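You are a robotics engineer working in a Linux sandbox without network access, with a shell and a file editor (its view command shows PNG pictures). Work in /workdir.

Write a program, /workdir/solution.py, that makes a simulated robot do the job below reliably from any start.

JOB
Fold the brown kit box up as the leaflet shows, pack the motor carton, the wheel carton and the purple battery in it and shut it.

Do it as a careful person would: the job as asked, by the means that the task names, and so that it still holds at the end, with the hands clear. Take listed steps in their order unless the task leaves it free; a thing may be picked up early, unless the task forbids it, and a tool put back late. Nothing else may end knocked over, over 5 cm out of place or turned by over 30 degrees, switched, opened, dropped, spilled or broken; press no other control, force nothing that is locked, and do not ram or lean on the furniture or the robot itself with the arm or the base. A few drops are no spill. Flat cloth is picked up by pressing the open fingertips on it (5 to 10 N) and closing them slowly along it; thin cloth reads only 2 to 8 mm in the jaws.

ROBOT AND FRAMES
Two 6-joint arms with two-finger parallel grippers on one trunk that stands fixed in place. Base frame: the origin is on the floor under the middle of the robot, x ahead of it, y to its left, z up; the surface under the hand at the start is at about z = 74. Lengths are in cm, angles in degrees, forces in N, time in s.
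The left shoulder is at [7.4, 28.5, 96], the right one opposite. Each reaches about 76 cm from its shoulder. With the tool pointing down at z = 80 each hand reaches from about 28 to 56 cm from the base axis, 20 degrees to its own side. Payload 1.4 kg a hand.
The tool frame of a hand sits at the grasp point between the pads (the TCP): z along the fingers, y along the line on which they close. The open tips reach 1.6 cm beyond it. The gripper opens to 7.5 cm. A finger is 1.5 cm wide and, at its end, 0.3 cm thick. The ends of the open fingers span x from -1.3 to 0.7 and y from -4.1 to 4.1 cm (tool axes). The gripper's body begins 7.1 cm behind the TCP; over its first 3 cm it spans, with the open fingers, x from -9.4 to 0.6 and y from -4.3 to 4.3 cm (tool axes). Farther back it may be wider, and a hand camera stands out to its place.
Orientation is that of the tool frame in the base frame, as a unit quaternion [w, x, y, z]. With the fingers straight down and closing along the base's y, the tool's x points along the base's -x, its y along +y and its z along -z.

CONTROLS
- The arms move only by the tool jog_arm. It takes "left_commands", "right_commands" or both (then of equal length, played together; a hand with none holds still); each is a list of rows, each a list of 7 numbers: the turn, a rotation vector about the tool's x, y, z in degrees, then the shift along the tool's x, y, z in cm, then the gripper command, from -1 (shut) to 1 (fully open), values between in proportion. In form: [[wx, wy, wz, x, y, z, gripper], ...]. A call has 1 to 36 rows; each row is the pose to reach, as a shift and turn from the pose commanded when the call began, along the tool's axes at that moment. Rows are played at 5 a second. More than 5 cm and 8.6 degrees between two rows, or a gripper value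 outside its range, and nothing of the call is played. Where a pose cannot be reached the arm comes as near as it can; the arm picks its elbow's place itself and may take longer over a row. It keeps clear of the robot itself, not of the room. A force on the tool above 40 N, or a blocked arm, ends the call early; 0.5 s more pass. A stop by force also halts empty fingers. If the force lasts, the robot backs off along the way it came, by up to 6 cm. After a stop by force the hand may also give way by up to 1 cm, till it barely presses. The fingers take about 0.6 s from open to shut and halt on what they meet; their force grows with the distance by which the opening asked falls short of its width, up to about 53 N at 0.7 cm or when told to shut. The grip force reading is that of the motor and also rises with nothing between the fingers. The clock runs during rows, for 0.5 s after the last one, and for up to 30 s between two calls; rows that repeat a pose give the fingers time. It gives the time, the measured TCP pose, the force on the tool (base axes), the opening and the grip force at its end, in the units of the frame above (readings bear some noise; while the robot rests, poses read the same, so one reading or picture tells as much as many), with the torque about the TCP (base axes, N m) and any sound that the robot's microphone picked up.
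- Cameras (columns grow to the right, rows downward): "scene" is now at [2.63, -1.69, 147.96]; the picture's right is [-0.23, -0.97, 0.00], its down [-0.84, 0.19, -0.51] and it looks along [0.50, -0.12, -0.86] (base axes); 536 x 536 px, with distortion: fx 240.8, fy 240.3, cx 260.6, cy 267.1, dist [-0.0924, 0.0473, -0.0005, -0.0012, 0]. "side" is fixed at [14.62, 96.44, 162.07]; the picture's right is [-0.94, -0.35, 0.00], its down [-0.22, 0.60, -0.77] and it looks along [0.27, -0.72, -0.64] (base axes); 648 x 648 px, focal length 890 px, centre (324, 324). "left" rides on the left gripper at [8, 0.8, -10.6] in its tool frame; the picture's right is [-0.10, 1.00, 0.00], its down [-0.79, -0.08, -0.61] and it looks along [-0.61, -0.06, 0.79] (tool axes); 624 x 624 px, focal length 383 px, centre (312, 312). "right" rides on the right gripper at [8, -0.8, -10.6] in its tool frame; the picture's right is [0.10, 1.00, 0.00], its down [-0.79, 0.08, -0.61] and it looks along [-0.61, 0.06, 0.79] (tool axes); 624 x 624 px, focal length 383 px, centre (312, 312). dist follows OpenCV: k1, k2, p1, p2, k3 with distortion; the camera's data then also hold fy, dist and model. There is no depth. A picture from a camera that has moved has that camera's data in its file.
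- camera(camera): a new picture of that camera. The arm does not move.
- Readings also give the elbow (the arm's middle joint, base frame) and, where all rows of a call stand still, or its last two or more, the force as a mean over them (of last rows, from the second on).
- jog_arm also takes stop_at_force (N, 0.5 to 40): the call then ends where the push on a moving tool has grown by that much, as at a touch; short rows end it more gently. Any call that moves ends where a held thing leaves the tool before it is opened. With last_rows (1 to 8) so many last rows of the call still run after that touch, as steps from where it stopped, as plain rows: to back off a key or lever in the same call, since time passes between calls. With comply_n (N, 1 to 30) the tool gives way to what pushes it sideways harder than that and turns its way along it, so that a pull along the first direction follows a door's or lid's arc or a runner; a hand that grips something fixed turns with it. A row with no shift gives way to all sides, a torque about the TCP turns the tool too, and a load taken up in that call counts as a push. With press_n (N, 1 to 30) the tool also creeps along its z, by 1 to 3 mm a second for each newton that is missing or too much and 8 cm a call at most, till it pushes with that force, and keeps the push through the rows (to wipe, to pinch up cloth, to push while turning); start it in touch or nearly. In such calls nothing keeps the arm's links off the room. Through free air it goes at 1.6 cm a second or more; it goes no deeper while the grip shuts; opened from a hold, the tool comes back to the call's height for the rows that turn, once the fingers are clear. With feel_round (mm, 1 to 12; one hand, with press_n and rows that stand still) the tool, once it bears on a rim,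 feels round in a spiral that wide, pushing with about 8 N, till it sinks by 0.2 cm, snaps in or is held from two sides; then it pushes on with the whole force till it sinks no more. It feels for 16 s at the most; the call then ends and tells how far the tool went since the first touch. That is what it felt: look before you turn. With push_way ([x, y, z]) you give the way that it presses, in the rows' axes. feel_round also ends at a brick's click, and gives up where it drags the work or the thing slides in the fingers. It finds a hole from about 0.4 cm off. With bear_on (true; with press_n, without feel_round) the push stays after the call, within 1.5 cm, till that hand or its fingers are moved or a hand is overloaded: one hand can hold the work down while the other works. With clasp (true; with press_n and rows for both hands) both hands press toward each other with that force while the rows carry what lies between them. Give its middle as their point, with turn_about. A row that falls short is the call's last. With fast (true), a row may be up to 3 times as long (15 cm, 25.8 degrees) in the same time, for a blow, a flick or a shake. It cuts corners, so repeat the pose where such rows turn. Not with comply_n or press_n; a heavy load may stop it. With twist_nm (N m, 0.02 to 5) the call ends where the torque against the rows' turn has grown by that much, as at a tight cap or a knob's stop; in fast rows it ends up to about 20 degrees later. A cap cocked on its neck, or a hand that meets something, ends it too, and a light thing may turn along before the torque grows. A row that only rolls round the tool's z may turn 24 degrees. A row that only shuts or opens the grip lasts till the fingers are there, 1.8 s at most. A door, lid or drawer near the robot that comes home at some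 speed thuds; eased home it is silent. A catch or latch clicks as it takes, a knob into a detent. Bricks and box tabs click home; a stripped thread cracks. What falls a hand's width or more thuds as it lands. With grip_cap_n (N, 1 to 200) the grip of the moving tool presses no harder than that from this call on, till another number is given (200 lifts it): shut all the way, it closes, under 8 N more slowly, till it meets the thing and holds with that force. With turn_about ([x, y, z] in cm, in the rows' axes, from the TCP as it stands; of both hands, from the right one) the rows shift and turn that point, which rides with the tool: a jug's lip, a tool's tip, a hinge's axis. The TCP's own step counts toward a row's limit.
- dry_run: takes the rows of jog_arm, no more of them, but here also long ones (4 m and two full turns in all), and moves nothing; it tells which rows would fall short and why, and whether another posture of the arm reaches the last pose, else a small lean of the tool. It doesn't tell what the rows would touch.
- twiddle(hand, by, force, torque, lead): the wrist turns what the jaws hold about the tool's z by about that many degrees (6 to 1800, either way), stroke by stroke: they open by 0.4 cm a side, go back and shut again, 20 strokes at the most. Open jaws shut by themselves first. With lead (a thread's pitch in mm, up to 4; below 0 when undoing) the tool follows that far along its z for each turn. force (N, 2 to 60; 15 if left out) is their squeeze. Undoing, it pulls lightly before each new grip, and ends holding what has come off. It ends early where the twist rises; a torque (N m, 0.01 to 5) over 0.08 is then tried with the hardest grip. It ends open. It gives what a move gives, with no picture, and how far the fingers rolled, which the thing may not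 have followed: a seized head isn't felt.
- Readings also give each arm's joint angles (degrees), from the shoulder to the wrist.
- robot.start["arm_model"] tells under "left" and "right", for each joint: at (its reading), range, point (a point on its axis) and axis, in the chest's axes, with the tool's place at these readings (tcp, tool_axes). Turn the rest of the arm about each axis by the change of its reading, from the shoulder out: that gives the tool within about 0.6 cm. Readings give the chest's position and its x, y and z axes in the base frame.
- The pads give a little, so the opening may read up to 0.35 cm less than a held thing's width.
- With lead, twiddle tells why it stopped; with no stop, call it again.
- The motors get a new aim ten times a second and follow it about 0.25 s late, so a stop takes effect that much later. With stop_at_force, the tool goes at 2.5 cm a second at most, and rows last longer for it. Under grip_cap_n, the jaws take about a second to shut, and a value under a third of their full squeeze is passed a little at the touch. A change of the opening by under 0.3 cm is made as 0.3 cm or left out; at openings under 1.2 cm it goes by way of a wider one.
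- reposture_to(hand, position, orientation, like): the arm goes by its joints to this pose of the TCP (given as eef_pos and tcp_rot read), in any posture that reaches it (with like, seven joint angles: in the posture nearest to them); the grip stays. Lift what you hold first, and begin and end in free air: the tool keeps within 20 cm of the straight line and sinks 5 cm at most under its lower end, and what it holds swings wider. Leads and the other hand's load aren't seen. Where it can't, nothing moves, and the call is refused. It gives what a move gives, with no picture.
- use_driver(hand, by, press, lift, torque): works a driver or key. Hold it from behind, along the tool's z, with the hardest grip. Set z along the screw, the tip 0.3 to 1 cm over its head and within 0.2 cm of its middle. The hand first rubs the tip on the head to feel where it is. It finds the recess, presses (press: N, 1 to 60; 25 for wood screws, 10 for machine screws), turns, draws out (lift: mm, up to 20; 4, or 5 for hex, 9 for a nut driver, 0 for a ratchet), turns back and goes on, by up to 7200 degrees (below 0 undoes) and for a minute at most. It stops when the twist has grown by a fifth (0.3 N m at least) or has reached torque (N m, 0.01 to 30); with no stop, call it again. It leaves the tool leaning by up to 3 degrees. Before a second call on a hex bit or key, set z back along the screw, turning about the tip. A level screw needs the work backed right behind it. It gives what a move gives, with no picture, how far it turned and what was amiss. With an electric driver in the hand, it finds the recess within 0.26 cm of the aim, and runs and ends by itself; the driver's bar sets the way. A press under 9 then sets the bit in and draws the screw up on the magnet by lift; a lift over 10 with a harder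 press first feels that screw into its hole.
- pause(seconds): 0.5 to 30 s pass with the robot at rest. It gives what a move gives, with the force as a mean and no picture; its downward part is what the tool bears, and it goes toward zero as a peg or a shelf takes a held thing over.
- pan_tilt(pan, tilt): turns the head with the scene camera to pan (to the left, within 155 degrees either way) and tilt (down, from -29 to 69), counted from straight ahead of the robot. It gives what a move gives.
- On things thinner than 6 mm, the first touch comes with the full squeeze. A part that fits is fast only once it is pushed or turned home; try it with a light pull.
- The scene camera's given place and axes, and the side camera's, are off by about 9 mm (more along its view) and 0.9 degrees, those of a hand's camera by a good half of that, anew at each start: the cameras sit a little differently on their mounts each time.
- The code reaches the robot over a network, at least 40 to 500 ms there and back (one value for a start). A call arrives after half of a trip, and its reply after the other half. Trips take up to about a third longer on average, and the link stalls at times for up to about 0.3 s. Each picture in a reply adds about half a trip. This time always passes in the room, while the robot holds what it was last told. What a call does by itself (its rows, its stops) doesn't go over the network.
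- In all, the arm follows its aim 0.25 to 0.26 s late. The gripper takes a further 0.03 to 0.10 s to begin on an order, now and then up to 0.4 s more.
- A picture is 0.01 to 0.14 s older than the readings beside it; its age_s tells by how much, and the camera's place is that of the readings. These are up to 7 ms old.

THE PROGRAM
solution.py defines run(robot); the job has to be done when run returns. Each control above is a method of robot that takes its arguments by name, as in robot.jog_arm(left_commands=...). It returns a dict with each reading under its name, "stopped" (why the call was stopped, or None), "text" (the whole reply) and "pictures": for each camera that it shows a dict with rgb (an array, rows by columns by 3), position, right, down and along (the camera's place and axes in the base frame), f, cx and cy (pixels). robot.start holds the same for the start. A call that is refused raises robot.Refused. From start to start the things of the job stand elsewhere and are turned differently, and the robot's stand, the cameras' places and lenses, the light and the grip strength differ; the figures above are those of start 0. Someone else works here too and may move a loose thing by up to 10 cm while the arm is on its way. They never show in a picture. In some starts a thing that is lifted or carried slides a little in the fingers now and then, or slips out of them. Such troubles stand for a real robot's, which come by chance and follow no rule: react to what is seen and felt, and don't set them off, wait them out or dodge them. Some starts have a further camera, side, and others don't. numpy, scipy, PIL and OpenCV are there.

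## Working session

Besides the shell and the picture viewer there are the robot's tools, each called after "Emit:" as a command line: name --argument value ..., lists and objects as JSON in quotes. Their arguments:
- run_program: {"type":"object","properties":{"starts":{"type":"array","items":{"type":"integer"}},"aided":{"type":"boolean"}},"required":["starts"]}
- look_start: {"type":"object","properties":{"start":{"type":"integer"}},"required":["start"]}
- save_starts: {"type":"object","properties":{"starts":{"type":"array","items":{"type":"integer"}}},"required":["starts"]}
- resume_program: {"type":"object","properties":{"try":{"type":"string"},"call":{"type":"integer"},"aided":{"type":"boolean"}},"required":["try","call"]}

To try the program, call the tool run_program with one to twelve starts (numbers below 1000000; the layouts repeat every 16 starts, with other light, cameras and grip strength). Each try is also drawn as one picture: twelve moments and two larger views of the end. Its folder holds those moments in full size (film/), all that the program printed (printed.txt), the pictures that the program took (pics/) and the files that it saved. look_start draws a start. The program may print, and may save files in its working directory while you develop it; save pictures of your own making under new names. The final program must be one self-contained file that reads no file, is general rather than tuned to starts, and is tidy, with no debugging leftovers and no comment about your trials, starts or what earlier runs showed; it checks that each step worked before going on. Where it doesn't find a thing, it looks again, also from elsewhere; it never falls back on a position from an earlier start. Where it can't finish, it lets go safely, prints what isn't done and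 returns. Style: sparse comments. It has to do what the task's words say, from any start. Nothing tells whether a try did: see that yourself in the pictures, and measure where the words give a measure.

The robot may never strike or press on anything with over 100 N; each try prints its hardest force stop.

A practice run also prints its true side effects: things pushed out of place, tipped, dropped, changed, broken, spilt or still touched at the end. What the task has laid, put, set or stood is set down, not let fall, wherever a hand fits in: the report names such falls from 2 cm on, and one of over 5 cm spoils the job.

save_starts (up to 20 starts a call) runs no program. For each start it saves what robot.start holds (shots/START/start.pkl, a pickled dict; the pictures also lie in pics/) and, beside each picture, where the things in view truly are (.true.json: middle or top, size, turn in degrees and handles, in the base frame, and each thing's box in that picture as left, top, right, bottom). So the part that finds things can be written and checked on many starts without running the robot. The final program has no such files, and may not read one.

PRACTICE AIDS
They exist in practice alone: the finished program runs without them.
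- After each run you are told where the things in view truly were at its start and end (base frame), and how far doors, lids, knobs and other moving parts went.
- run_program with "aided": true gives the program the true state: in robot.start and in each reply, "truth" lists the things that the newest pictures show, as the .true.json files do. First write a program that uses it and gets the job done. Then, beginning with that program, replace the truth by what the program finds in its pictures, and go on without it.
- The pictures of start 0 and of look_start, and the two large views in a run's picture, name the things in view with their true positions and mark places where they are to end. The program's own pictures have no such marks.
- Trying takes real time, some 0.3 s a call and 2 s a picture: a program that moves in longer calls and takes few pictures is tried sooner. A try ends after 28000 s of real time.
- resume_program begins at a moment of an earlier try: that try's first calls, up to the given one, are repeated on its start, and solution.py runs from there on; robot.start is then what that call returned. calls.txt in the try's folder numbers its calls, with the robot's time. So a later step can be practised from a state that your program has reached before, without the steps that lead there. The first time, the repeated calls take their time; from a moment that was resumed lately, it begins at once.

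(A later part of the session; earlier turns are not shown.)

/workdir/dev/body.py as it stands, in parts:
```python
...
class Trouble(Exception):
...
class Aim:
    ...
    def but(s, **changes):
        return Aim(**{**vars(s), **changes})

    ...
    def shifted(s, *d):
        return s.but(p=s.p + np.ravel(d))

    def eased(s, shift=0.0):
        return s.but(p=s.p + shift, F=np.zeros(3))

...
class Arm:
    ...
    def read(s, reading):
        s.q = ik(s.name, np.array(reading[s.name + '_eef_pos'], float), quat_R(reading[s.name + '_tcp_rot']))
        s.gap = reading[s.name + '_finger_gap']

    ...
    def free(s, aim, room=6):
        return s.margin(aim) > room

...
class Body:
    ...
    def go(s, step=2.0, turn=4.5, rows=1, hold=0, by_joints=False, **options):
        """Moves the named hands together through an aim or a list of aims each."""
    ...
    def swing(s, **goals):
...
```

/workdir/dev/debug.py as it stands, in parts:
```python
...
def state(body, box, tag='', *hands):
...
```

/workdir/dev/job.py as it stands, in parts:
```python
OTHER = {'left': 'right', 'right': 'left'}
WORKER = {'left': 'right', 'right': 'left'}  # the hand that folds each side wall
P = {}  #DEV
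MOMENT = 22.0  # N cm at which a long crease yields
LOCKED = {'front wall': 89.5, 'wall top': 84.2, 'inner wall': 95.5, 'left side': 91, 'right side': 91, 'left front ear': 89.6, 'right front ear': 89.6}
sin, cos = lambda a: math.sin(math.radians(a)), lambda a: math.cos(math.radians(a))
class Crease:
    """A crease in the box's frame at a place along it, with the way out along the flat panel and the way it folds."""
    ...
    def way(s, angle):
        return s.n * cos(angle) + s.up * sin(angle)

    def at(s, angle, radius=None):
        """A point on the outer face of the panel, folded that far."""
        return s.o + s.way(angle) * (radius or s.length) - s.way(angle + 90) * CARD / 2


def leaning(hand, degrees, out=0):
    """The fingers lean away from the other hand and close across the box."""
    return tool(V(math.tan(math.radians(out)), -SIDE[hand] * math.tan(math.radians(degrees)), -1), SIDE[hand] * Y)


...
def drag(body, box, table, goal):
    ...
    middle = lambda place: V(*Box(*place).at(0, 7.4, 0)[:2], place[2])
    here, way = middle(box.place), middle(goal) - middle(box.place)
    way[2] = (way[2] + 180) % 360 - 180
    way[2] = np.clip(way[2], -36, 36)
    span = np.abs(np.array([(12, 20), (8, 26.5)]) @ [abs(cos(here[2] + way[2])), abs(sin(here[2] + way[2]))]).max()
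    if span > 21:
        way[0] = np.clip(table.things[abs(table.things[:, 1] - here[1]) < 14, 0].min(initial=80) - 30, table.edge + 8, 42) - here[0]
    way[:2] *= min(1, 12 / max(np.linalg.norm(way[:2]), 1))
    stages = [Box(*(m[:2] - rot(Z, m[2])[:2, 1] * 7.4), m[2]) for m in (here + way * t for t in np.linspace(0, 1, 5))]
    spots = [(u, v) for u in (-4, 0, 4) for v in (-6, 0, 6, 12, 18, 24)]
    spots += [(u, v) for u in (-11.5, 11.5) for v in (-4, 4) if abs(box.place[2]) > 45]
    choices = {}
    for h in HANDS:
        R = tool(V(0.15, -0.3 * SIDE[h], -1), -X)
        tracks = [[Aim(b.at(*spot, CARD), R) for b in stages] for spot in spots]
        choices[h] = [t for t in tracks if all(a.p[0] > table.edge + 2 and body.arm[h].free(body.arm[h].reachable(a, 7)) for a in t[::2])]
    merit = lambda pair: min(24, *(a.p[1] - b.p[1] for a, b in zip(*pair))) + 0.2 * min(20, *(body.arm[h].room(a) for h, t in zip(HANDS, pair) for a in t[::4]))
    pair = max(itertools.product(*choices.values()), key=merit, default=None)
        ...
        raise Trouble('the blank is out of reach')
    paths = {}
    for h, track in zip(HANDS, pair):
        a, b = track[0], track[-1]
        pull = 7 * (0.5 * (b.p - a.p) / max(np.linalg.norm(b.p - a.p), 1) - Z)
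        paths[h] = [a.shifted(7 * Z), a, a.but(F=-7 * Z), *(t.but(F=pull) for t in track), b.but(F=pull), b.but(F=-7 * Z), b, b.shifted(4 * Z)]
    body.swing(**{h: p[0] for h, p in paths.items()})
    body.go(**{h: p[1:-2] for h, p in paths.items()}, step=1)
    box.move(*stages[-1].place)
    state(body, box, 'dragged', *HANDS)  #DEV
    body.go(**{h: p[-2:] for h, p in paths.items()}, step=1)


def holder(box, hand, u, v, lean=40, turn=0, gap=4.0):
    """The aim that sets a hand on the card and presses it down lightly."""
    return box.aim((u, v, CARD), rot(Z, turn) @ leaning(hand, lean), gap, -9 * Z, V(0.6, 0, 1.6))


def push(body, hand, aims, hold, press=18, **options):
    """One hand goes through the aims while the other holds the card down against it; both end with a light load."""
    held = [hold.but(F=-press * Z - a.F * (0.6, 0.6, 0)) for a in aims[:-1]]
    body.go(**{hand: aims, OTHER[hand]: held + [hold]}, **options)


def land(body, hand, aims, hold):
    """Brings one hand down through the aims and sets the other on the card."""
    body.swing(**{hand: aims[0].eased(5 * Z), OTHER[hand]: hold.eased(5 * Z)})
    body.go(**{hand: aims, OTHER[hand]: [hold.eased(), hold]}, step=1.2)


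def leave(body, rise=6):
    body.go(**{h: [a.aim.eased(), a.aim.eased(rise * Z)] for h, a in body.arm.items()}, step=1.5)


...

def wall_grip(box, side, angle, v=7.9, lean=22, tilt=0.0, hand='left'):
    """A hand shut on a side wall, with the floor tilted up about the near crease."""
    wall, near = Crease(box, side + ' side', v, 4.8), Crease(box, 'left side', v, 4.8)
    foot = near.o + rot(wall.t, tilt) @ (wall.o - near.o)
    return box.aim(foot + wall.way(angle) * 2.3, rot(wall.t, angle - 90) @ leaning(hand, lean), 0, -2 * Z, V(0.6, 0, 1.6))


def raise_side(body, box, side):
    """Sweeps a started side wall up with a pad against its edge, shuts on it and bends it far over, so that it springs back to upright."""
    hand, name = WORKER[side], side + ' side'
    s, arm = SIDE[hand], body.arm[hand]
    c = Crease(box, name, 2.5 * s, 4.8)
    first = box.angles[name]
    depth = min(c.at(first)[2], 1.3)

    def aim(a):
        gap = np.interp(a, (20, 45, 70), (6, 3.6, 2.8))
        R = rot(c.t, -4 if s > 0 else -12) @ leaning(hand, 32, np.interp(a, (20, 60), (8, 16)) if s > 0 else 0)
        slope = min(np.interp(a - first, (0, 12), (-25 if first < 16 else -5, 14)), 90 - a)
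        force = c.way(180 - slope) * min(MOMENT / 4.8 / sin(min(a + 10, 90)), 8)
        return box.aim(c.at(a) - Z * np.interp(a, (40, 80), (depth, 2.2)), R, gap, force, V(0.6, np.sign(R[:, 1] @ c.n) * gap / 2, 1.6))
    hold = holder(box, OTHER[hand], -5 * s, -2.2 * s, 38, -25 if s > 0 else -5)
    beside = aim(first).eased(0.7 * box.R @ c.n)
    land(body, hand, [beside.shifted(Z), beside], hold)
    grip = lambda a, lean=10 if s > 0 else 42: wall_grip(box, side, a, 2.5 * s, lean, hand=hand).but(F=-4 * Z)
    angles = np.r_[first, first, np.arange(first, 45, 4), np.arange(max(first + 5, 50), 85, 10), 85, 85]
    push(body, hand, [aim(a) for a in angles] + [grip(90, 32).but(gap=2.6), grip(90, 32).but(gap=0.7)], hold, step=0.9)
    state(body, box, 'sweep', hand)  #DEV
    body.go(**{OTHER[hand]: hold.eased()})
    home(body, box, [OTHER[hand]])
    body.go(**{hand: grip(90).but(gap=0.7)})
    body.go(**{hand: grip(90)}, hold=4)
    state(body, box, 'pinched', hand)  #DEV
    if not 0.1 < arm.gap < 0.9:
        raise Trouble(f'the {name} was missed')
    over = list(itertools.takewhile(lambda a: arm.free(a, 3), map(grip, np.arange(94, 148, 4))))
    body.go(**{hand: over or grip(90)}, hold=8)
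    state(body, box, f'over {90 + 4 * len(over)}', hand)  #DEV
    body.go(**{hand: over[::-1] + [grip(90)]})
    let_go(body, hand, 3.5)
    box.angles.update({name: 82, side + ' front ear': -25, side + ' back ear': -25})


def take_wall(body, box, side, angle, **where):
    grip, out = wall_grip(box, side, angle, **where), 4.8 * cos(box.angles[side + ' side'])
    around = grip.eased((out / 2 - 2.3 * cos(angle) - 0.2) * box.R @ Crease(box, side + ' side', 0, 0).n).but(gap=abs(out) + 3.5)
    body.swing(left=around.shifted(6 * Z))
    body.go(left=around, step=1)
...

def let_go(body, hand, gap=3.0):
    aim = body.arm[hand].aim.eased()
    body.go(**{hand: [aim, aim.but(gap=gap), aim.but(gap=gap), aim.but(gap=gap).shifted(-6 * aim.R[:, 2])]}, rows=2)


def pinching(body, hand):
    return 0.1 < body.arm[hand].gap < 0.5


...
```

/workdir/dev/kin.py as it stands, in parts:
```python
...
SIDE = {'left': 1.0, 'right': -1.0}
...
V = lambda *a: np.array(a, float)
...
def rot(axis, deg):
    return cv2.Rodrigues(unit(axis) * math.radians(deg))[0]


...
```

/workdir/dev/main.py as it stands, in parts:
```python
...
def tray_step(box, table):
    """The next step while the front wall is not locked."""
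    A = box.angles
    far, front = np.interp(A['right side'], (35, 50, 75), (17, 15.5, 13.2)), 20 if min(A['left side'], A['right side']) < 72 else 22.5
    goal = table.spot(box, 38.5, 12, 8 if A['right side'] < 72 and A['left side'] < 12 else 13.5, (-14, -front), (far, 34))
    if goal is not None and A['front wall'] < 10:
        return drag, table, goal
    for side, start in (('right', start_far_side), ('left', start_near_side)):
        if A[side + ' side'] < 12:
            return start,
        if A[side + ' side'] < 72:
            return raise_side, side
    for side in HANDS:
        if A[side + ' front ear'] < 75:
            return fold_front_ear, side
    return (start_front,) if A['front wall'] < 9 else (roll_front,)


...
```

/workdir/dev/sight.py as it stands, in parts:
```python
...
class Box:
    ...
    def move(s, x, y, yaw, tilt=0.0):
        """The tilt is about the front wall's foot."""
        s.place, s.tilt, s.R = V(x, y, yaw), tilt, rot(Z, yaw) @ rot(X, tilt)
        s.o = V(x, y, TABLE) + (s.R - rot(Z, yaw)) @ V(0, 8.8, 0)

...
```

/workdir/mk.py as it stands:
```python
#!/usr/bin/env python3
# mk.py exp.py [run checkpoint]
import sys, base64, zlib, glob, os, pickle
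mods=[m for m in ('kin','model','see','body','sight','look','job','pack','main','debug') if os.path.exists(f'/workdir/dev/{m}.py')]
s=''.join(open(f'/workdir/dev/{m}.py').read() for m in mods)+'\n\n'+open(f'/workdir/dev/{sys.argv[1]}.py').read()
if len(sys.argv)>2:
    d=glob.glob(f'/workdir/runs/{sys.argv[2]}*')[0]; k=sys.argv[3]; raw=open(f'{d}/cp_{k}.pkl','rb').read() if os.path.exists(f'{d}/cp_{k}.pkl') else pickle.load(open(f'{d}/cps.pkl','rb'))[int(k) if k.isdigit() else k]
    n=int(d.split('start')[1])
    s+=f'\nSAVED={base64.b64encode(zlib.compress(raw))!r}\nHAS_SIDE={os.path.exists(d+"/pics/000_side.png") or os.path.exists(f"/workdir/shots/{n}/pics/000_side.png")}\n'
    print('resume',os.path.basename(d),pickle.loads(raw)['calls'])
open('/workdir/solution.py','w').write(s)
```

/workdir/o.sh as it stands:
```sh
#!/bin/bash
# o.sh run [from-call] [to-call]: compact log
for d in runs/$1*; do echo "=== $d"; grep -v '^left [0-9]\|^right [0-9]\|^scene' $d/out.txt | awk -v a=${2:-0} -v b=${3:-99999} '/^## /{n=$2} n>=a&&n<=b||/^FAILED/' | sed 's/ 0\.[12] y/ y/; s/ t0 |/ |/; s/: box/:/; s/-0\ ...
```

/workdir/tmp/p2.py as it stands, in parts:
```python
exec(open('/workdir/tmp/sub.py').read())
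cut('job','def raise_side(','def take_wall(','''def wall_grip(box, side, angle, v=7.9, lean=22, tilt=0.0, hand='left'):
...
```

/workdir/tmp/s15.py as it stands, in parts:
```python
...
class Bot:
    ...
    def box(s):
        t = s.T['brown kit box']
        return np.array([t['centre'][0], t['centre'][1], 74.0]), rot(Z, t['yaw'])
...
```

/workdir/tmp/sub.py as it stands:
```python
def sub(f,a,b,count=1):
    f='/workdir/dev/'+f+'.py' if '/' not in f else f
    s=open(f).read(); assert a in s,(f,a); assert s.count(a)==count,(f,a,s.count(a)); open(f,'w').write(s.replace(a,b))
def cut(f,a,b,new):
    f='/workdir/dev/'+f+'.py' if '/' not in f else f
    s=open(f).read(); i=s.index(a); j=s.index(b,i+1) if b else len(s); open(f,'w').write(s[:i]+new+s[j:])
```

Emit:
resume_program --try "108_start11" --call 78 --aided true

```text
start 11: the program ran to its end; ended at 210 s after 32 calls; force stops 0; side effects: none; picture: runs/109_start11/film.png
truly, at the start (base frame, cm): brown kit box middle [38.7, 5.2, 74.1], turned 9.0 degrees; motor carton middle [48.6, -21.8, 75.9], turned -85.0 degrees; brown kit box inside top [38.7, 5.4, 74.3], turned 9.0 degrees; wheel carton middle [41.2, -22.2, 75.6], turned -85.0 degrees; purple battery middle [33.7, -22.6, 75.2], turned -90.0 degrees; blue parts tray middle [41.2, -22.2, 74.6], turned -87.0 degrees; brown kit box inner wall middle [41.3, -11.1, 74.1], turned to 0.0 degrees (shut 90.0, open 0.0); brown kit box left side middle [27.3, 3.4, 74.1], turned to 0.0 degrees (shut 90.0, open 0.0); brown kit box left front ear middle [29.0, -7.7, 74.1], turned to -0.0 degrees (shut 90.0, open 0.0); brown kit box wall top middle [40.9, -8.4, 74.1], turned to -0.0 degrees (shut 90.0, open 0.0); brown kit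 box front wall middle [40.4, -5.7, 74.1], turned to -0.0 degrees (shut 90.0, open 0.0); brown kit box left back ear middle [25.6, 14.3, 74.1], turned to 0.0 degrees (shut 90.0, open 0.0); brown kit box back wall middle [37.0, 16.2, 74.1], turned to -0.0 degrees (shut 90.0, open 0.0); brown kit box right front ear middle [51.9, -4.1, 74.1], turned to -0.0 degrees (shut 90.0, open 0.0); brown kit box left lid wing middle [24.9, 25.3, 74.1], turned to 0.0 degrees (shut 90.0, open 0.0); brown kit box right side middle [50.1, 7.0, 74.1], turned to 0.0 degrees (shut 90.0, open 0.0)
truly, at the end (base frame, cm): brown kit box middle [36.9, 10.7, 74.2], turned 2.0 degrees; motor carton middle [48.6, -21.8, 75.9], turned -85.0 degrees; brown kit box inside top [36.8, 10.9, 74.3], turned 2.0 degrees; wheel carton middle [41.2, -22.2, 75.6], turned -85.0 degrees; purple battery middle [33.7, -22.6, 75.2], turned -90.0 degrees; brown kit box wall top middle [37.3, -3.1, 74.2], turned to -0.0 degrees (shut 90.0, open 0.0); brown kit box inner wall middle [37.4, -5.8, 74.2], turned to -0.0 degrees (shut 90.0, open 0.0); brown kit box lid middle [36.1, 32.4, 74.1], turned to 0.0 degrees (shut 90.0, open 0.0); brown kit box front wall middle [37.2, -0.3, 74.2], turned to 0.1 degrees (shut 90.0, open 0.0); brown kit box left front ear middle [25.7, -0.9, 74.2], turned to 0.1 degrees (shut 90.0, open 0.0); brown kit box left lid wing middle [25.6, 32.3, 74.2], turned to 0.2 degrees (shut 90.0, open 0.0); brown kit box back wall middle [36.5, 21.8, 74.2], turned to -0.0 degrees (shut 90.0, open 0.0); brown kit box left back ear middle [24.9, 21.4, 74.2], turned to 0.4 degrees (shut 90.0, open 0.0); brown kit box right back ear middle [46.1, 21.6, 77.0], turned to 36.1 degrees (shut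 90.0, open 0.0); brown kit box lid flap middle [35.8, 42.5, 74.2], turned to 0.2 degrees (shut 90.0, open 0.0); brown kit box right front ear middle [48.0, -0.1, 75.9], turned to 0.0 degrees (shut 90.0, open 0.0)
truly, parts that move: brown kit box inner wall turns from 90 (shut) to 0 (open) degrees: 0 at the start, 0 to 0 on the way, -0 at the end; brown kit box left side turns from 90 (shut) to 0 (open) degrees: 0 at the start, 0 to 0.2 on the way, 0.2 at the end; brown kit box left front ear turns from 90 (shut) to 0 (open) degrees: -0 at the start, -0 to 0.2 on the way, 0.1 at the end; brown kit box wall top turns from 90 (shut) to 0 (open) degrees: -0 at the start, -0 to -0 on the way, -0 at the end; brown kit box front wall turns from 90 (shut) to 0 (open) degrees: -0 at the start, -0 to 1 on the way, 0.1 at the end; brown kit box left back ear turns from 90 (shut) to 0 (open) degrees: 0 at the start, 0 to 0.4 on the way, 0.4 at the end; brown kit box back wall turns from 90 (shut) to 0 (open) degrees: -0 at the start, -0 to 0.1 on the way, -0 at the end; brown kit box right front ear turns from 90 (shut) to 0 (open) degrees: -0 at the start, -0 to -0 on the way, 0 at the end
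```

```bash
cd /workdir; ./o.sh 109 | grep -v 'seen\|landed\|again' | head -60; head -5 runs/108*/calls.txt | cut -c1-200
```

```text
=== runs/109_start11
[81 177s] around: -0.3 0 y-0 | RS 44 RBE 36 | l 10.5,2.4,2.1 e -0.2,-0.1,-0.4 F -0,0,-1 g 3.9/0
[82 178s] cap 50: -0.8 -0.1 y1 | RS 84 RBE 36 | l 8.8,2.3,3.7 e -0.5,-0.2,1.3 F 1,-0,-9 g 0.2/53
[83 179s] cap 50: -0.8 -0.1 y1 | RS 84 RBE 36 | l 8.8,2.3,3.7 e -0.5,-0.2,1.3 F 1,-0,-9 g 0.2/53
[84 180s] cap 50: -0.8 -0.1 y1 | RS 84 RBE 36 | l 8.8,2.3,3.7 e -0.5,-0.2,1.3 F 1,-0,-9 g 0.2/53
[85 182s] lifted: -0.8 -0.1 y1 | RS 84 RBE 36 | l 8.8,2.3,3.7 e -0.5,-0.2,1.3 F 1,-0,-9 g 0.2/53
[94 190s] look: -1.6 -0.2 y-0 | RS 47 RBE 36
[97 196s] around: -0.3 0 y-0 | RS 46 RBE 36 | l 10.3,2.5,1.8 e -0.3,0,-0.6 F -0,0,0 g 3.8/0
[98 198s] cap 35: -1.5 0 y-0 | RS 82 RBE 36 | l 7.8,2.9,1.2 e -1.5,0.4,-1.3 F 1,-0,-0 g 0.2/54
[99 199s] cap 35: -1.5 0 y-0 | RS 82 RBE 36 | l 7.8,2.8,1.2 e -1.5,0.3,-1.3 F 1,-0,-0 g 0.2/32
[100 200s] cap 35: -1.5 0 y-0 | RS 82 RBE 36 | l 7.8,2.8,1.2 e -1.5,0.3,-1.3 F 1,-0,-0 g 0.2/33
[101 201s] lifted: -1.5 0 y-0 | RS 82 RBE 36 | l 7.8,2.8,1.2 e -1.5,0.3,-1.3 F 1,-0,-0 g 0.2/53
[110 210s] look: -2.4 0 y-0 | RS 47 RBE 36
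1 1.6 s reposture_to
2 2.9 s reposture_to
3 3.0 s camera
4 7.4 s jog_arm
5 7.5 s camera
```

```bash
cd /workdir; cat > tmp/p3.py <<'E'
exec(open('/workdir/tmp/sub.py').read())
cut('job','def wall_grip(','def let_go(','''def raise_side(body, box, side):
    """Sweeps a started side wall up with a pad against its edge, far enough to be gripped."""
    hand, name = WORKER[side], side + ' side'
    s = SIDE[hand]
    c = Crease(box, name, 2.5 * s, 4.8)
    first = box.angles[name]
    depth = min(c.at(first)[2], 1.3)

    def aim(a):
        gap = np.interp(a, (20, 45, 70), (6, 3.2, 2.4))
        R = rot(c.t, -4 if s > 0 else -12) @ leaning(hand, 32, np.interp(a, (20, 60), (8, 16)) if s > 0 else 0)
        slope = min(np.interp(a - first, (0, 12), (-25 if first < 16 else -5, 14)), 90 - a)
        force = c.way(180 - slope) * np.interp(a, (25, 50, 90, 110), (8, 6.5, 6.5, 7.5))
        return box.aim(c.at(a) - Z * np.interp(a, (40, 90), (depth, 1.3)), R, gap, force, V(0.6, np.sign(R[:, 1] @ c.n) * gap / 2, 1.6))
    hold = holder(box, OTHER[hand], -5 * s, -2.2 * s, 38, -25 if s > 0 else -5)
    beside = aim(first).eased(0.7 * box.R @ c.n)
    land(body, hand, [beside.shifted(Z), beside], hold)
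    angles = np.r_[first, first, np.arange(first, 45, 4), np.arange(50, 111, 10), 110, 110]
    push(body, hand, [aim(a) for a in angles] + [aim(95).eased()], hold, step=0.9)
    state(body, box, 'sweep', hand)  #DEV
    body.go(**{hand: [aim(a).eased() for a in (80, 65, 50)]})
    leave(body)
    box.angles[name] = 50


def wall_grip(box, side, angle, v=7.9, lean=22, tilt=0.0, hand='left'):
    """A hand shut on a side wall, with the floor tilted up about the near crease."""
    wall, near = Crease(box, side + ' side', v, 4.8), Crease(box, 'left side', v, 4.8)
    foot = near.o + rot(wall.t, tilt) @ (wall.o - near.o)
    return box.aim(foot + wall.way(angle) * 2.3, rot(wall.t, angle - 90) @ leaning(hand, lean), 0, -2 * Z, V(0.6, 0, 1.6))


def take_wall(body, box, side, angle, hand='left', **where):
    """The jaws come down astride a leaning wall and draw it upright; only under a force limit do they follow it that far."""
    grip, now = wall_grip(box, side, angle, hand=hand, **where), box.angles[side + ' side']
    out, low = 4.8 * cos(now), max(4.8 * sin(now) - 2.5, 0.6)
    around = grip.eased(box.R @ V(-SIDE[side] * (out / 2 - 2.3 * cos(angle) - 0.1), 0, low - 2.3)).but(gap=abs(out) + 3.5)
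    body.swing(**{hand: around.shifted(7 * Z)})
    body.go(**{hand: around}, step=1)
    body.go(**{hand: around.but(gap=abs(out) + 1)}, rows=2)
    body.go(**{hand: grip}, hold=3, grip_cap_n=50)
    body.go(**{hand: grip}, grip_cap_n=200)
    state(body, box, 'pinched', hand)  #DEV
    if not pinching(body, hand):
        raise Trouble(f'the {side} side was missed')
    return grip


def bend_side(body, box, side):
    """Bends a side wall far over with the wrist, so that it springs back to upright."""
    hand = WORKER[side]
    where = dict(hand=hand, v=2.5 * SIDE[hand], lean=10 if hand == 'left' else 42)
    upright = take_wall(body, box, side, 88, **where)
    over = [wall_grip(box, side, a, **where).but(F=-4 * Z) for a in range(94, 151, 4)]
    over = [upright, *itertools.takewhile(lambda aim: body.arm[hand].free(aim, 3), over)]
    body.go(**{hand: over}, hold=8)
    state(body, box, f'over {86 + 4 * len(over)}', hand)  #DEV
    body.go(**{hand: over[::-1]})
    let_go(body, hand, 3.5)
    box.angles[side + ' side'] = 80


''')
sub('main',"""        if A[side + ' side'] < 72:
            return raise_side, side
""","""        if A[side + ' side'] < 72:
            return raise_side if A[side + ' side'] < 36 else bend_side, side
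""")
E
python3 tmp/p3.py; ./mk.py e54; for n in 11 0 3; do python3 dev/mock.py $n | cut -c1-150; grep 'over' tmp/out.txt | cut -c1-30; done
```

```text
mock ok 712
[32 85s] over 150: box 0.2 -6.
[66 165s] over 150: box 0.2 -6
mock ok 730
[32 85s] over 150: box 9.0 -7.
[72 186s] over 146: box 8.0 -7
mock ok 682
[26 66s] over 150: box 0.0 0.0
[60 147s] over 146: box 0.0 0.
```

```bash
cd /workdir; python3 - <<'E'
exec(open('/workdir/tmp/sub.py').read())
sub('job',"for t in np.linspace(0, 1, 5))]\n    spots","for t in np.linspace(0, SLIP, 5))]\n    spots")
sub('job',"box.move(*stages[-1].place)","box.move(*(box.place + (stages[-1].place - box.place) / SLIP))")
sub('job',"MOMENT = 22.0  # N cm at which a long crease yields","SLIP = 1.15  # the fingertips travel that much farther than the card they drag")
E
grep -n MOMENT dev/job.py; ./mk.py e54; python3 dev/mock.py 5; python3 dev/mock.py 12
```

```text
mock ok 729
  near drag/drag:1064: arms/sent/plate/table/joint/endlag/items [21.4 21.7  0.8  5.6 30.4 -7.3 10.9]
mock ok 706
  near drag/drag:1063: arms/sent/plate/table/joint/endlag/items [27.3 26.5  0.5 12.6 11.2 -1.7 10.4]
  near drag/drag:1064: arms/sent/plate/table/joint/endlag/items [27.  27.   0.4  4.7 41.2 -7.5 16.2]
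```

Emit:
run_program --starts '[11,0,3]' --aided true

```text
start 11: the program ran to its end; ended at 502 s after 257 calls; force stops 0; side effects: none; picture: runs/110_start11/film.png
truly, at the start (base frame, cm): brown kit box middle [38.7, 5.2, 74.1], turned 9.0 degrees; motor carton middle [48.6, -21.8, 75.9], turned -85.0 degrees; brown kit box inside top [38.7, 5.4, 74.3], turned 9.0 degrees; wheel carton middle [41.2, -22.2, 75.6], turned -85.0 degrees; purple battery middle [33.7, -22.6, 75.2], turned -90.0 degrees; blue parts tray middle [41.2, -22.2, 74.6], turned -87.0 degrees; brown kit box inner wall middle [41.3, -11.1, 74.1], turned to 0.0 degrees (shut 90.0, open 0.0); brown kit box left side middle [27.3, 3.4, 74.1], turned to 0.0 degrees (shut 90.0, open 0.0); brown kit box left front ear middle [29.0, -7.7, 74.1], turned to -0.0 degrees (shut 90.0, open 0.0); brown kit box wall top middle [40.9, -8.4, 74.1], turned to -0.0 degrees (shut 90.0, open 0.0); brown kit box front wall middle [40.4, -5.7, 74.1], turned to -0.0 degrees (shut 90.0, open 0.0); brown kit box left back ear middle [25.6, 14.3, 74.1], turned to 0.0 degrees (shut 90.0, open 0.0); brown kit box back wall middle [37.0, 16.2, 74.1], turned to -0.0 degrees (shut 90.0, open 0.0); brown kit box right front ear middle [51.9, -4.1, 74.1], turned to -0.0 degrees (shut 90.0, open 0.0); brown kit box left lid wing middle [24.9, 25.3, 74.1], turned to 0.0 degrees (shut 90.0, open 0.0); brown kit box right side middle [50.1, 7.0, 74.1], turned to 0.0 degrees (shut 90.0, open 0.0)
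truly, at the end (base frame, cm): brown kit box middle [40.4, 10.7, 74.1], turned 3.0 degrees; motor carton middle [48.6, -21.8, 75.9], turned -85.0 degrees; brown kit box inside top [40.4, 10.9, 74.3], turned 3.0 degrees; wheel carton middle [41.2, -22.2, 75.6], turned -85.0 degrees; purple battery middle [33.7, -22.6, 75.2], turned -90.0 degrees; brown kit box inner wall middle [40.9, -0.2, 80.9], turned to 1.5 degrees (shut 90.0, open 0.0); brown kit box wall top middle [40.9, -0.8, 78.2], turned to 51.4 degrees (shut 90.0, open 0.0); brown kit box left front ear middle [34.1, 2.1, 77.1], turned to 90.6 degrees (shut 90.0, open 0.0); brown kit box left back ear middle [30.0, 21.2, 76.5], turned to -4.6 degrees (shut 90.0, open 0.0); brown kit box front wall middle [40.9, 0.6, 76.0], turned to 51.2 degrees (shut 90.0, open 0.0); brown kit box left lid wing middle [28.7, 32.1, 74.2], turned to 1.2 degrees (shut 90.0, open 0.0); brown kit box lid middle [39.3, 32.3, 74.2], turned to -0.1 degrees (shut 90.0, open 0.0); brown kit box back wall middle [39.8, 21.8, 74.2], turned to 0.0 degrees (shut 90.0, open 0.0); brown kit box left side middle [30.8, 10.2, 76.5], turned to 79.3 degrees (shut 90.0, open 0.0); brown kit box right front ear middle [47.4, 2.8, 77.0], turned to 91.0 degrees (shut 90.0, open 0.0); brown kit box lid flap middle [38.8, 42.4, 74.2], turned to 0.3 degrees (shut 90.0, open 0.0)
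truly, parts that move: brown kit box inner wall turns from 90 (shut) to 0 (open) degrees: 0 at the start, -0.9 to 14.3 on the way, 1.5 at the end; brown kit box left side turns from 90 (shut) to 0 (open) degrees: 0 at the start, -0.1 to 144.2 on the way, 79.3 at the end; brown kit box left front ear turns from 90 (shut) to 0 (open) degrees: -0 at the start, -17 to 170.2 on the way, 90.6 at the end; brown kit box wall top turns from 90 (shut) to 0 (open) degrees: -0 at the start, -0 to 90.7 on the way, 51.4 at the end; brown kit box front wall turns from 90 (shut) to 0 (open) degrees: -0 at the start, -0.1 to 94.4 on the way, 51.2 at the end; brown kit box left back ear turns from 90 (shut) to 0 (open) degrees: 0 at the start, -17.2 to 0.2 on the way, -4.6 at the end; brown kit box back wall turns from 90 (shut) to 0 (open) degrees: -0 at the start, -3.2 to 3.7 on the way, 0 at the end; brown kit box right front ear turns from 90 (shut) to 0 (open) degrees: -0 at the start, -24.1 to 172 on the way, 91 at the end

start 0: the program ran to its end; ended at 522 s after 257 calls; force stops 0; side effects: none; picture: runs/110_start0/film.png
truly, at the start (base frame, cm): brown kit box middle [47.5, 4.8, 74.1], turned 3.0 degrees; motor carton middle [43.5, -32.7, 75.9], turned 139.0 degrees; brown kit box inside top [47.5, 5.0, 74.3], turned 3.0 degrees; wheel carton middle [48.7, -27.3, 75.6], turned 139.0 degrees; purple battery middle [53.9, -21.9, 75.2], turned 134.0 degrees; brown kit box left side middle [35.9, 4.3, 74.1], turned to 0.0 degrees (shut 90.0, open 0.0); brown kit box left front ear middle [36.5, -6.9, 74.1], turned to -0.0 degrees (shut 90.0, open 0.0); brown kit box left back ear middle [35.5, 15.3, 74.1], turned to 0.0 degrees (shut 90.0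, open 0.0); blue parts tray middle [48.7, -27.3, 74.6], turned 137.0 degrees; brown kit box inner wall middle [48.2, -11.7, 74.1], turned to 0.0 degrees (shut 90.0, open 0.0); brown kit box wall top middle [48.1, -9.0, 74.1], turned to -0.0 degrees (shut 90.0, open 0.0); brown kit box front wall middle [48.0, -6.2, 74.1], turned to -0.0 degrees (shut 90.0, open 0.0); brown kit box back wall middle [47.0, 15.9, 74.1], turned to -0.0 degrees (shut 90.0, open 0.0); brown kit box left lid wing middle [36.0, 26.3, 74.1], turned to 0.0 degrees (shut 90.0, open 0.0); brown kit box lid middle [46.5, 26.4, 74.1], turned to 0.0 degrees (shut 90.0, open 0.0); brown kit box right side middle [59.0, 5.3, 74.1], turned to 0.0 degrees (shut 90.0, open 0.0)
truly, at the end (base frame, cm): brown kit box middle [40.0, 11.1, 74.1], turned 0.0 degrees; motor carton middle [43.5, -32.7, 75.9], turned 139.0 degrees; brown kit box inside top [40.0, 11.2, 74.3], turned 0.0 degrees; wheel carton middle [48.7, -27.3, 75.6], turned 139.0 degrees; purple battery middle [53.9, -21.9, 75.2], turned 134.0 degrees; brown kit box inner wall middle [40.1, 0.2, 80.8], turned to 4.1 degrees (shut 90.0, open 0.0); brown kit box wall top middle [40.1, -0.5, 78.2], turned to 51.4 degrees (shut 90.0, open 0.0); brown kit box left front ear middle [33.4, 2.7, 77.1], turned to 89.1 degrees (shut 90.0, open 0.0); brown kit box left back ear middle [30.3, 22.0, 76.5], turned to -1.0 degrees (shut 90.0, open 0.0); brown kit box front wall middle [40.1, 0.9, 76.0], turned to 51.2 degrees (shut 90.0, open 0.0); brown kit box left lid wing middle [29.3, 32.9, 74.2], turned to 1.2 degrees (shut 90.0, open 0.0); brown kit box lid middle [39.9, 32.7, 74.2], turned to -0.1 degrees (shut 90.0, open 0.0); brown kit box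 back wall middle [40.0, 22.2, 74.2], turned to 0.0 degrees (shut 90.0, open 0.0); brown kit box left side middle [30.4, 11.0, 76.5], turned to 78.7 degrees (shut 90.0, open 0.0); brown kit box right front ear middle [46.7, 2.9, 77.0], turned to 91.2 degrees (shut 90.0, open 0.0); brown kit box lid flap middle [39.8, 42.8, 74.2], turned to 0.3 degrees (shut 90.0, open 0.0)
truly, parts that move: brown kit box left side turns from 90 (shut) to 0 (open) degrees: 0 at the start, -0.1 to 141 on the way, 78.7 at the end; brown kit box left front ear turns from 90 (shut) to 0 (open) degrees: -0 at the start, -9.9 to 167.8 on the way, 89.1 at the end; brown kit box left back ear turns from 90 (shut) to 0 (open) degrees: 0 at the start, -10.1 to 0.1 on the way, -1 at the end; brown kit box inner wall turns from 90 (shut) to 0 (open) degrees: 0 at the start, 0 to 16.7 on the way, 4.1 at the end; brown kit box wall top turns from 90 (shut) to 0 (open) degrees: -0 at the start, -0 to 88.2 on the way, 51.4 at the end; brown kit box front wall turns from 90 (shut) to 0 (open) degrees: -0 at the start, -0.1 to 93.9 on the way, 51.2 at the end; brown kit box back wall turns from 90 (shut) to 0 (open) degrees: -0 at the start, -3.3 to 3.6 on the way, 0 at the end; brown kit box left lid wing turns from 90 (shut) to 0 (open) degrees: 0 at the start, 0 to 1.4 on the way, 1.2 at the end

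start 3: the program ran to its end; ended at 645 s after 288 calls; force stops 0; side effects: kit box front is still touched; kit box inner is still touched; picture: runs/110_start3/film.png
truly, at the start (base frame, cm): brown kit box middle [38.3, 10.3, 74.1], turned 4.0 degrees; motor carton middle [39.7, -20.1, 75.9], turned 8.0 degrees; brown kit box inside top [38.3, 10.5, 74.3], turned 4.0 degrees; wheel carton middle [40.4, -27.6, 75.6], turned 8.0 degrees; purple battery middle [41.2, -35.0, 75.2], turned 3.0 degrees; brown kit box left front ear middle [27.5, -1.6, 74.1], turned to -0.0 degrees (shut 90.0, open 0.0); brown kit box left side middle [26.8, 9.6, 74.1], turned to 0.0 degrees (shut 90.0, open 0.0); blue parts tray middle [40.4, -27.6, 74.6], turned 6.0 degrees; brown kit box front wall middle [39.0, -0.7, 74.1], turned to -0.0 degrees (shut 90.0, open 0.0); brown kit box wall top middle [39.1, -3.5, 74.1], turned to -0.0 degrees (shut 90.0, open 0.0); brown kit box inner wall middle [39.3, -6.1, 74.1], turned to 0.0 degrees (shut 90.0, open 0.0); brown kit box left back ear middle [26.1, 20.6, 74.1], turned to 0.0 degrees (shut 90.0, open 0.0); brown kit box back wall middle [37.6, 21.4, 74.1], turned to -0.0 degrees (shut 90.0, open 0.0); brown kit box right front ear middle [50.5, -0.2, 74.1], turned to -0.0 degrees (shut 90.0, open 0.0); brown kit box right side middle [49.8, 11.1, 74.1], turned to 0.0 degrees (shut 90.0, open 0.0); brown kit box left lid wing middle [26.4, 31.6, 74.1], turned to 0.0 degrees (shut 90.0, open 0.0)
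truly, at the end (base frame, cm): brown kit box middle [40.4, 6.7, 76.3], turned 54.0 degrees; motor carton middle [39.7, -20.1, 75.9], turned 8.0 degrees; brown kit box inside top [40.3, 6.8, 76.5], turned 54.0 degrees; wheel carton middle [40.4, -27.6, 75.6], turned 8.0 degrees; purple battery middle [41.2, -35.0, 75.2], turned 3.0 degrees; brown kit box front wall middle [47.7, 1.4, 76.5], turned to 89.8 degrees (shut 90.0, open 0.0); brown kit box inner wall middle [47.2, 1.8, 76.8], turned to 105.4 degrees (shut 90.0, open 0.0); brown kit box wall top middle [48.0, 1.3, 79.0], turned to 74.9 degrees (shut 90.0, open 0.0); brown kit box right front ear middle [51.2, 6.7, 76.6], turned to 89.6 degrees (shut 90.0, open 0.0); brown kit box left front ear middle [43.8, -3.5, 76.6], turned to 89.6 degrees (shut 90.0, open 0.0); brown kit box left lid wing middle [20.9, 7.8, 89.0], turned to 1.1 degrees (shut 90.0, open 0.0); brown kit box right side middle [46.3, 13.8, 78.7], turned to 88.6 degrees (shut 90.0, open 0.0); brown kit box left side middle [35.5, -1.1, 78.7], turned to 88.6 degrees (shut 90.0, open 0.0); brown kit box lid flap middle [22.6, 19.7, 97.1], turned to 1.4 degrees (shut 90.0, open 0.0); brown kit box lid middle [27.3, 16.3, 88.8], turned to 7.1 degrees (shut 90.0, open 0.0); brown kit box right back ear middle [38.3, 16.3, 80.8], turned to 92.7 degrees (shut 90.0, open 0.0)
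truly, parts that move: brown kit box left front ear turns from 90 (shut) to 0 (open) degrees: -0 at the start, -14.6 to 168.7 on the way, 89.6 at the end; brown kit box left side turns from 90 (shut) to 0 (open) degrees: 0 at the start, 0 to 143.3 on the way, 88.6 at the end; brown kit box front wall turns from 90 (shut) to 0 (open) degrees: -0 at the start, -0.1 to 93.1 on the way, 89.8 at the end; brown kit box wall top turns from 90 (shut) to 0 (open) degrees: -0 at the start, -0 to 82.8 on the way, 74.9 at the end; brown kit box inner wall turns from 90 (shut) to 0 (open) degrees: 0 at the start, 0 to 133.5 on the way, 105.4 at the end; brown kit box left back ear turns from 90 (shut) to 0 (open) degrees: 0 at the start, -14.8 to 169.5 on the way, 91.1 at the end; brown kit box back wall turns from 90 (shut) to 0 (open) degrees: -0 at the start, -0.2 to 33.4 on the way, 33.4 at the end; brown kit box right front ear turns from 90 (shut) to 0 (open) degrees: -0 at the start, -24.6 to 172 on the way, 89.6 at the end
```

```bash
cd /workdir; ./o.sh 110_start11 | grep -v 'seen\|landed\|again' | head -150
```

```text
=== runs/110_start11
edge 20.5 foot [200.  200.  200.   61.   60.5  59.5  59.   58.5  62.5] [array([-0.3, -0.5,  1.1,  0.6, -2. , -0.3]), array([-0.7,  0.4,  0.5,  2.2,  0.9,  2.2])]
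gauge [-0.95 -0.29 -0.49]
## 30 drag [38.5 12.   0. ]
[32 88s] dragged: 0.6 -0.7 y2 |  | l -3.4,24.9,0.4 e -0.1,-0.2,0.1 F 0,-0,-10 g 0/39 | r -3.4,-4.8,0.5 e 0.6,0.1,0.2 F -1,0,-8 g 0/41
[41 98s] look: 0.6 -0.7 y2 | 
## 41 start far side
[44 109s] ear: -0.2 0.1 y0 | RBE 14 | l 12.7,10.1,3.6 e -0.6,-0.1,-0.4 F 0,-0,-1 g 5.0/0
[46 117s] start: -0.2 0.1 y0 | RS 20 RBE 37 | l 12.3,10.1,4.5 e -0.4,-0.3,0.2 F 1,1,0 g 5.0/0
[56 126s] look: -0.2 0.1 y-1 | RS 19 RBE 37
## 56 raise side right
[59 139s] sweep: -0.2 0.1 y0 | RS 82 RBE 37 | l 10.0,2.3,4.2 e 1.2,-0.2,0.6 F -1,0,0 g 2.4/1
[69 149s] look: -0.5 0.2 y0 | RS 48 RBE 37
## 69 bend side right
[74 158s] pinched: -0.5 0.2 y0 | RS 87 RBE 37 | l 8.7,2.6,1.7 e -0.5,0.1,-0.8 F -0,-0,1 g 0.2/53
[75 164s] over 150: -1.1 0.2 y-1 | RS 148 RFE -24 RBE -25 | l 6.7,2.8,1.2 e -0.5,0.3,-0.1 F 2,-0,-4 g 0.2/53
[85 176s] look: -0.6 -0.1 y-1 | RS 80 RFE -9 RBE -4
## 85 start near side
[90 186s] pinched: 0.3 0 y0 | RS 90 RFE -9 | l 9.6,7.8,2.5 e 0.4,-0.1,0.1 F -0,-0,-3 g 0.2/53
[93 195s] tilted: -5.2 -0.3 9.9 y-4 t65 | BW 4 LID 11 LS 50 RS 52 | l -2.2,7.4,20.4 e 1.6,-0.5,1.0 F -1,1,-1 g 0.2/53 | r -11.3,-2.7,1.5 e -0.4,0.3,1.2 F 2,2,-22 g 0/39
[96 203s] down: -0.4 -0.5 0.3 y-1 t1 | LS 23 RS 90 | l 8.9,7.6,2.7 e -0.3,-0.3,0.2 F 0,0,-1 g 0.2/53 | r -13.0,-6.1,5.0 e 0,-0.2,-0.3 F 0,0,-0 g 0/39
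[105 211s] look: -0.4 -0.5 y-1 | LS 23 RS 80 RFE -9
## 105 raise side left
[108 223s] sweep: -0.2 0.1 y1 | LS 86 RS 80 RFE -9 | r -9.2,-2.5,3.3 e -0.4,0,-0.4 F 0,-1,1 g 2.5/1
[118 233s] look: -0.2 0.1 y1 | LS 59 RS 80 RFE -9
## 118 bend side left
[123 242s] pinched: -0.6 0.2 0.3 y1 t1 | LS 87 RS 80 RFE -9 | r -9.6,-2.6,2.1 e -0.4,-0.1,-0.3 F -0,-2,2 g 0.2/53
[124 248s] over 150: 1.3 0.7 y0 t1 | LS 144 LFE -17 LBE -17 RS 80 RFE -9 | r -6.1,-1.7,1.1 e 1.0,0.8,-0.2 F -1,-2,-2 g 0.2/52
[134 261s] look: 0 -0.4 y0 | LS 79 LFE -4 LBE -5 RS 80 RFE -9
## 134 fold front ear left
[139 270s] pinched: -0.3 0.2 y0 | LS 82 LFE -4 LBE -5 RS 80 | l -9.9,5.5,2.2 e -0.4,0,-0.2 F 0,0,-2 g 0.2/53
[142 278s] ear: 0 0.5 y1 | LS 82 LFE 170 LBE -5 RS 80 RFE -9 | r -8.3,-4.4,2.1 e -0.6,-0.1,-0.1 F -1,1,-3 g 0/40
[153 292s] look: 0.7 0 y0 | LS 79 LFE 90 LBE -5 RS 80 RFE -9
## 153 fold front ear right
[158 301s] pinched: 0 0.2 y-0 | LS 79 LFE 90 LBE -5 RS 82 RFE -9 | l 9.6,5.4,2.6 e 0.1,-0.1,0.2 F -0,-0,-3 g 0.2/53
[161 310s] ear: -0.1 0.2 y-0 | LS 79 LFE 90 RS 82 RFE 172 | r 8.7,-4.3,2.9 e 1.0,0,0.6 F 1,1,-2 g 0/37
[172 323s] look: -0.4 0.3 y-0 | LS 79 LFE 90 LBE -5 RS 81 RFE 91
## 172 start front
[177 332s] pinched: 0.3 0 y-0 | LS 79 LFE 90 LBE -5 RS 91 RFE 91 | l 9.6,5.4,2.6 e 0.5,-0.1,0.2 F -0,-0,-3 g 0.2/53
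[180 341s] tilted: 0.3 -1.8 5.4 y-0 t38 | FW 38 BW -3 LS 79 LFE 90 RS 91 RFE 90 | l 9.5,0.9,10.7 e 0.4,-0.1,0 F -1,-0,1 g 0.2/54 | r 1.8,-11.8,0.3 e -0.2,0.2,0 F 0,0,-15 g 0/39
[183 348s] down: -0.3 0 y1 | FW 16 LS 79 LFE 90 RS 89 RFE 90 | l 9.0,5.5,2.5 e -0.2,0,0.1 F 0,-0,-3 g 0.2/53 | r 2.0,-17.1,8.3 e 0.1,-0.1,0 F 0,1,-2 g 0/39
[192 357s] look: -0.3 0 y1 | FW 16 LS 79 LFE 90 LBE -5 RS 81 RFE 90
## 192 roll front
[197 377s] low: -0.2 0 y0 | FW 94 WT 63 IW 14 LS 81 LFE 121 LBE -5 RS 80 RFE 123 | r 0.5,-6.4,5.7 e 0.5,1.0,5.2 F 1,3,-24 g 2.8/0
[198 379s] shut: -0.2 0 y0 | FW 93 WT 69 IW 12 LS 83 LFE 121 LBE -5 RS 82 RFE 122 | r 0.9,-5.5,5.8 e 0.9,2.8,5.3 F 1,-0,-15 g 0/41
[199 381s] seat: -0.1 0 y0 | FW 93 WT 70 IW 12 LS 83 LFE 122 LBE -5 RS 83 RFE 122 | r 0.9,-5.4,5.8 e 0.9,2.9,5.3 F 2,0,-25 g 0/41
[209 396s] look: -0.1 0 y0 | FW 38 WT 51 LS 79 LFE 84 LBE -5 RS 81
## 209 roll front
[213 413s] low: -0.2 0.3 y0 | FW 91 WT 87 IW 9 LS 92 LFE 112 LBE -5 RS 92 RFE 114 | r 0.1,-6.5,4.7 e 0.1,0.9,4.2 F 0,2,-22 g 3.1/12
[214 415s] shut: -0.2 0.4 y0 | FW 89 WT 88 LS 88 LFE 107 LBE -5 RS 88 RFE 108 | r 0.4,-7.4,5.3 e 0.4,0.9,4.8 F 1,2,-16 g 0/41
[215 417s] seat: -0.2 0.4 y0 | FW 91 WT 91 LS 90 LFE 110 LBE -5 RS 90 RFE 110 | r 0.5,-7.2,5.3 e 0.5,1.1,4.8 F 1,2,-26 g 0/41
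[225 432s] look: -0.2 0.4 y0 | FW 51 WT 51 LS 79 LBE -5 RS 81
## 225 roll front
[229 448s] low: -0.1 0.4 y0 | FW 91 WT 87 IW 8 LS 92 LFE 120 LBE -5 RS 91 RFE 116 | r 0,-6.3,4.8 e 0,1.1,4.3 F 0,2,-22 g 3.1/15
[230 450s] shut: -0.1 0.5 y0 | FW 91 WT 82 LS 87 LFE 110 LBE -5 RS 87 RFE 105 | r 0.4,-7.7,5.3 e 0.4,0.6,4.8 F 1,2,-18 g 0/37
[231 453s] seat: -0.1 0.5 y0 | FW 91 WT 82 LS 87 LFE 110 LBE -5 RS 87 RFE 105 | r 0.4,-7.5,5.4 e 0.4,0.8,4.9 F 1,2,-26 g 0/36
[241 467s] look: -0.1 0.4 y0 | FW 51 WT 51 LS 79 LBE -5 RS 81
## 241 roll front
[245 483s] low: -0.2 0.4 y0 | FW 91 WT 87 IW 8 LS 92 LFE 118 LBE -5 RS 92 RFE 116 | r -0.1,-6.4,4.8 e -0.1,1.0,4.3 F 0,2,-21 g 3.0/12
[246 485s] shut: -0.2 0.5 y0 | FW 91 WT 86 LS 88 LFE 109 LBE -5 RS 88 RFE 108 | r 0.3,-7.5,5.3 e 0.3,0.8,4.8 F 1,2,-17 g 0/37
[247 488s] seat: -0.1 0.5 y0 | FW 91 WT 86 LS 88 LFE 110 LBE -5 RS 88 RFE 109 | r 0.3,-7.4,5.4 e 0.3,0.9,4.9 F 1,2,-25 g 0/37
[257 502s] look: -0.1 0.5 y0 | FW 51 WT 51 LS 79 LBE -5 RS 81
FAILED could not roll front ['exp:1821', 'proceed:1634']
[257 502s] at failure: -0.1 0.4 y0 | FW 51 WT 51 LS 79 LFE 91 LBE -5 RS 81 RFE 91 | l -6.3,19.2,20.0 e 0,0.1,0 F -0,-0,1 g 7.5/0 | r -7.6,-14.7,20.1 e 0.1,0.1,0.1 F 0,-0,-2 g 7.5/0
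```

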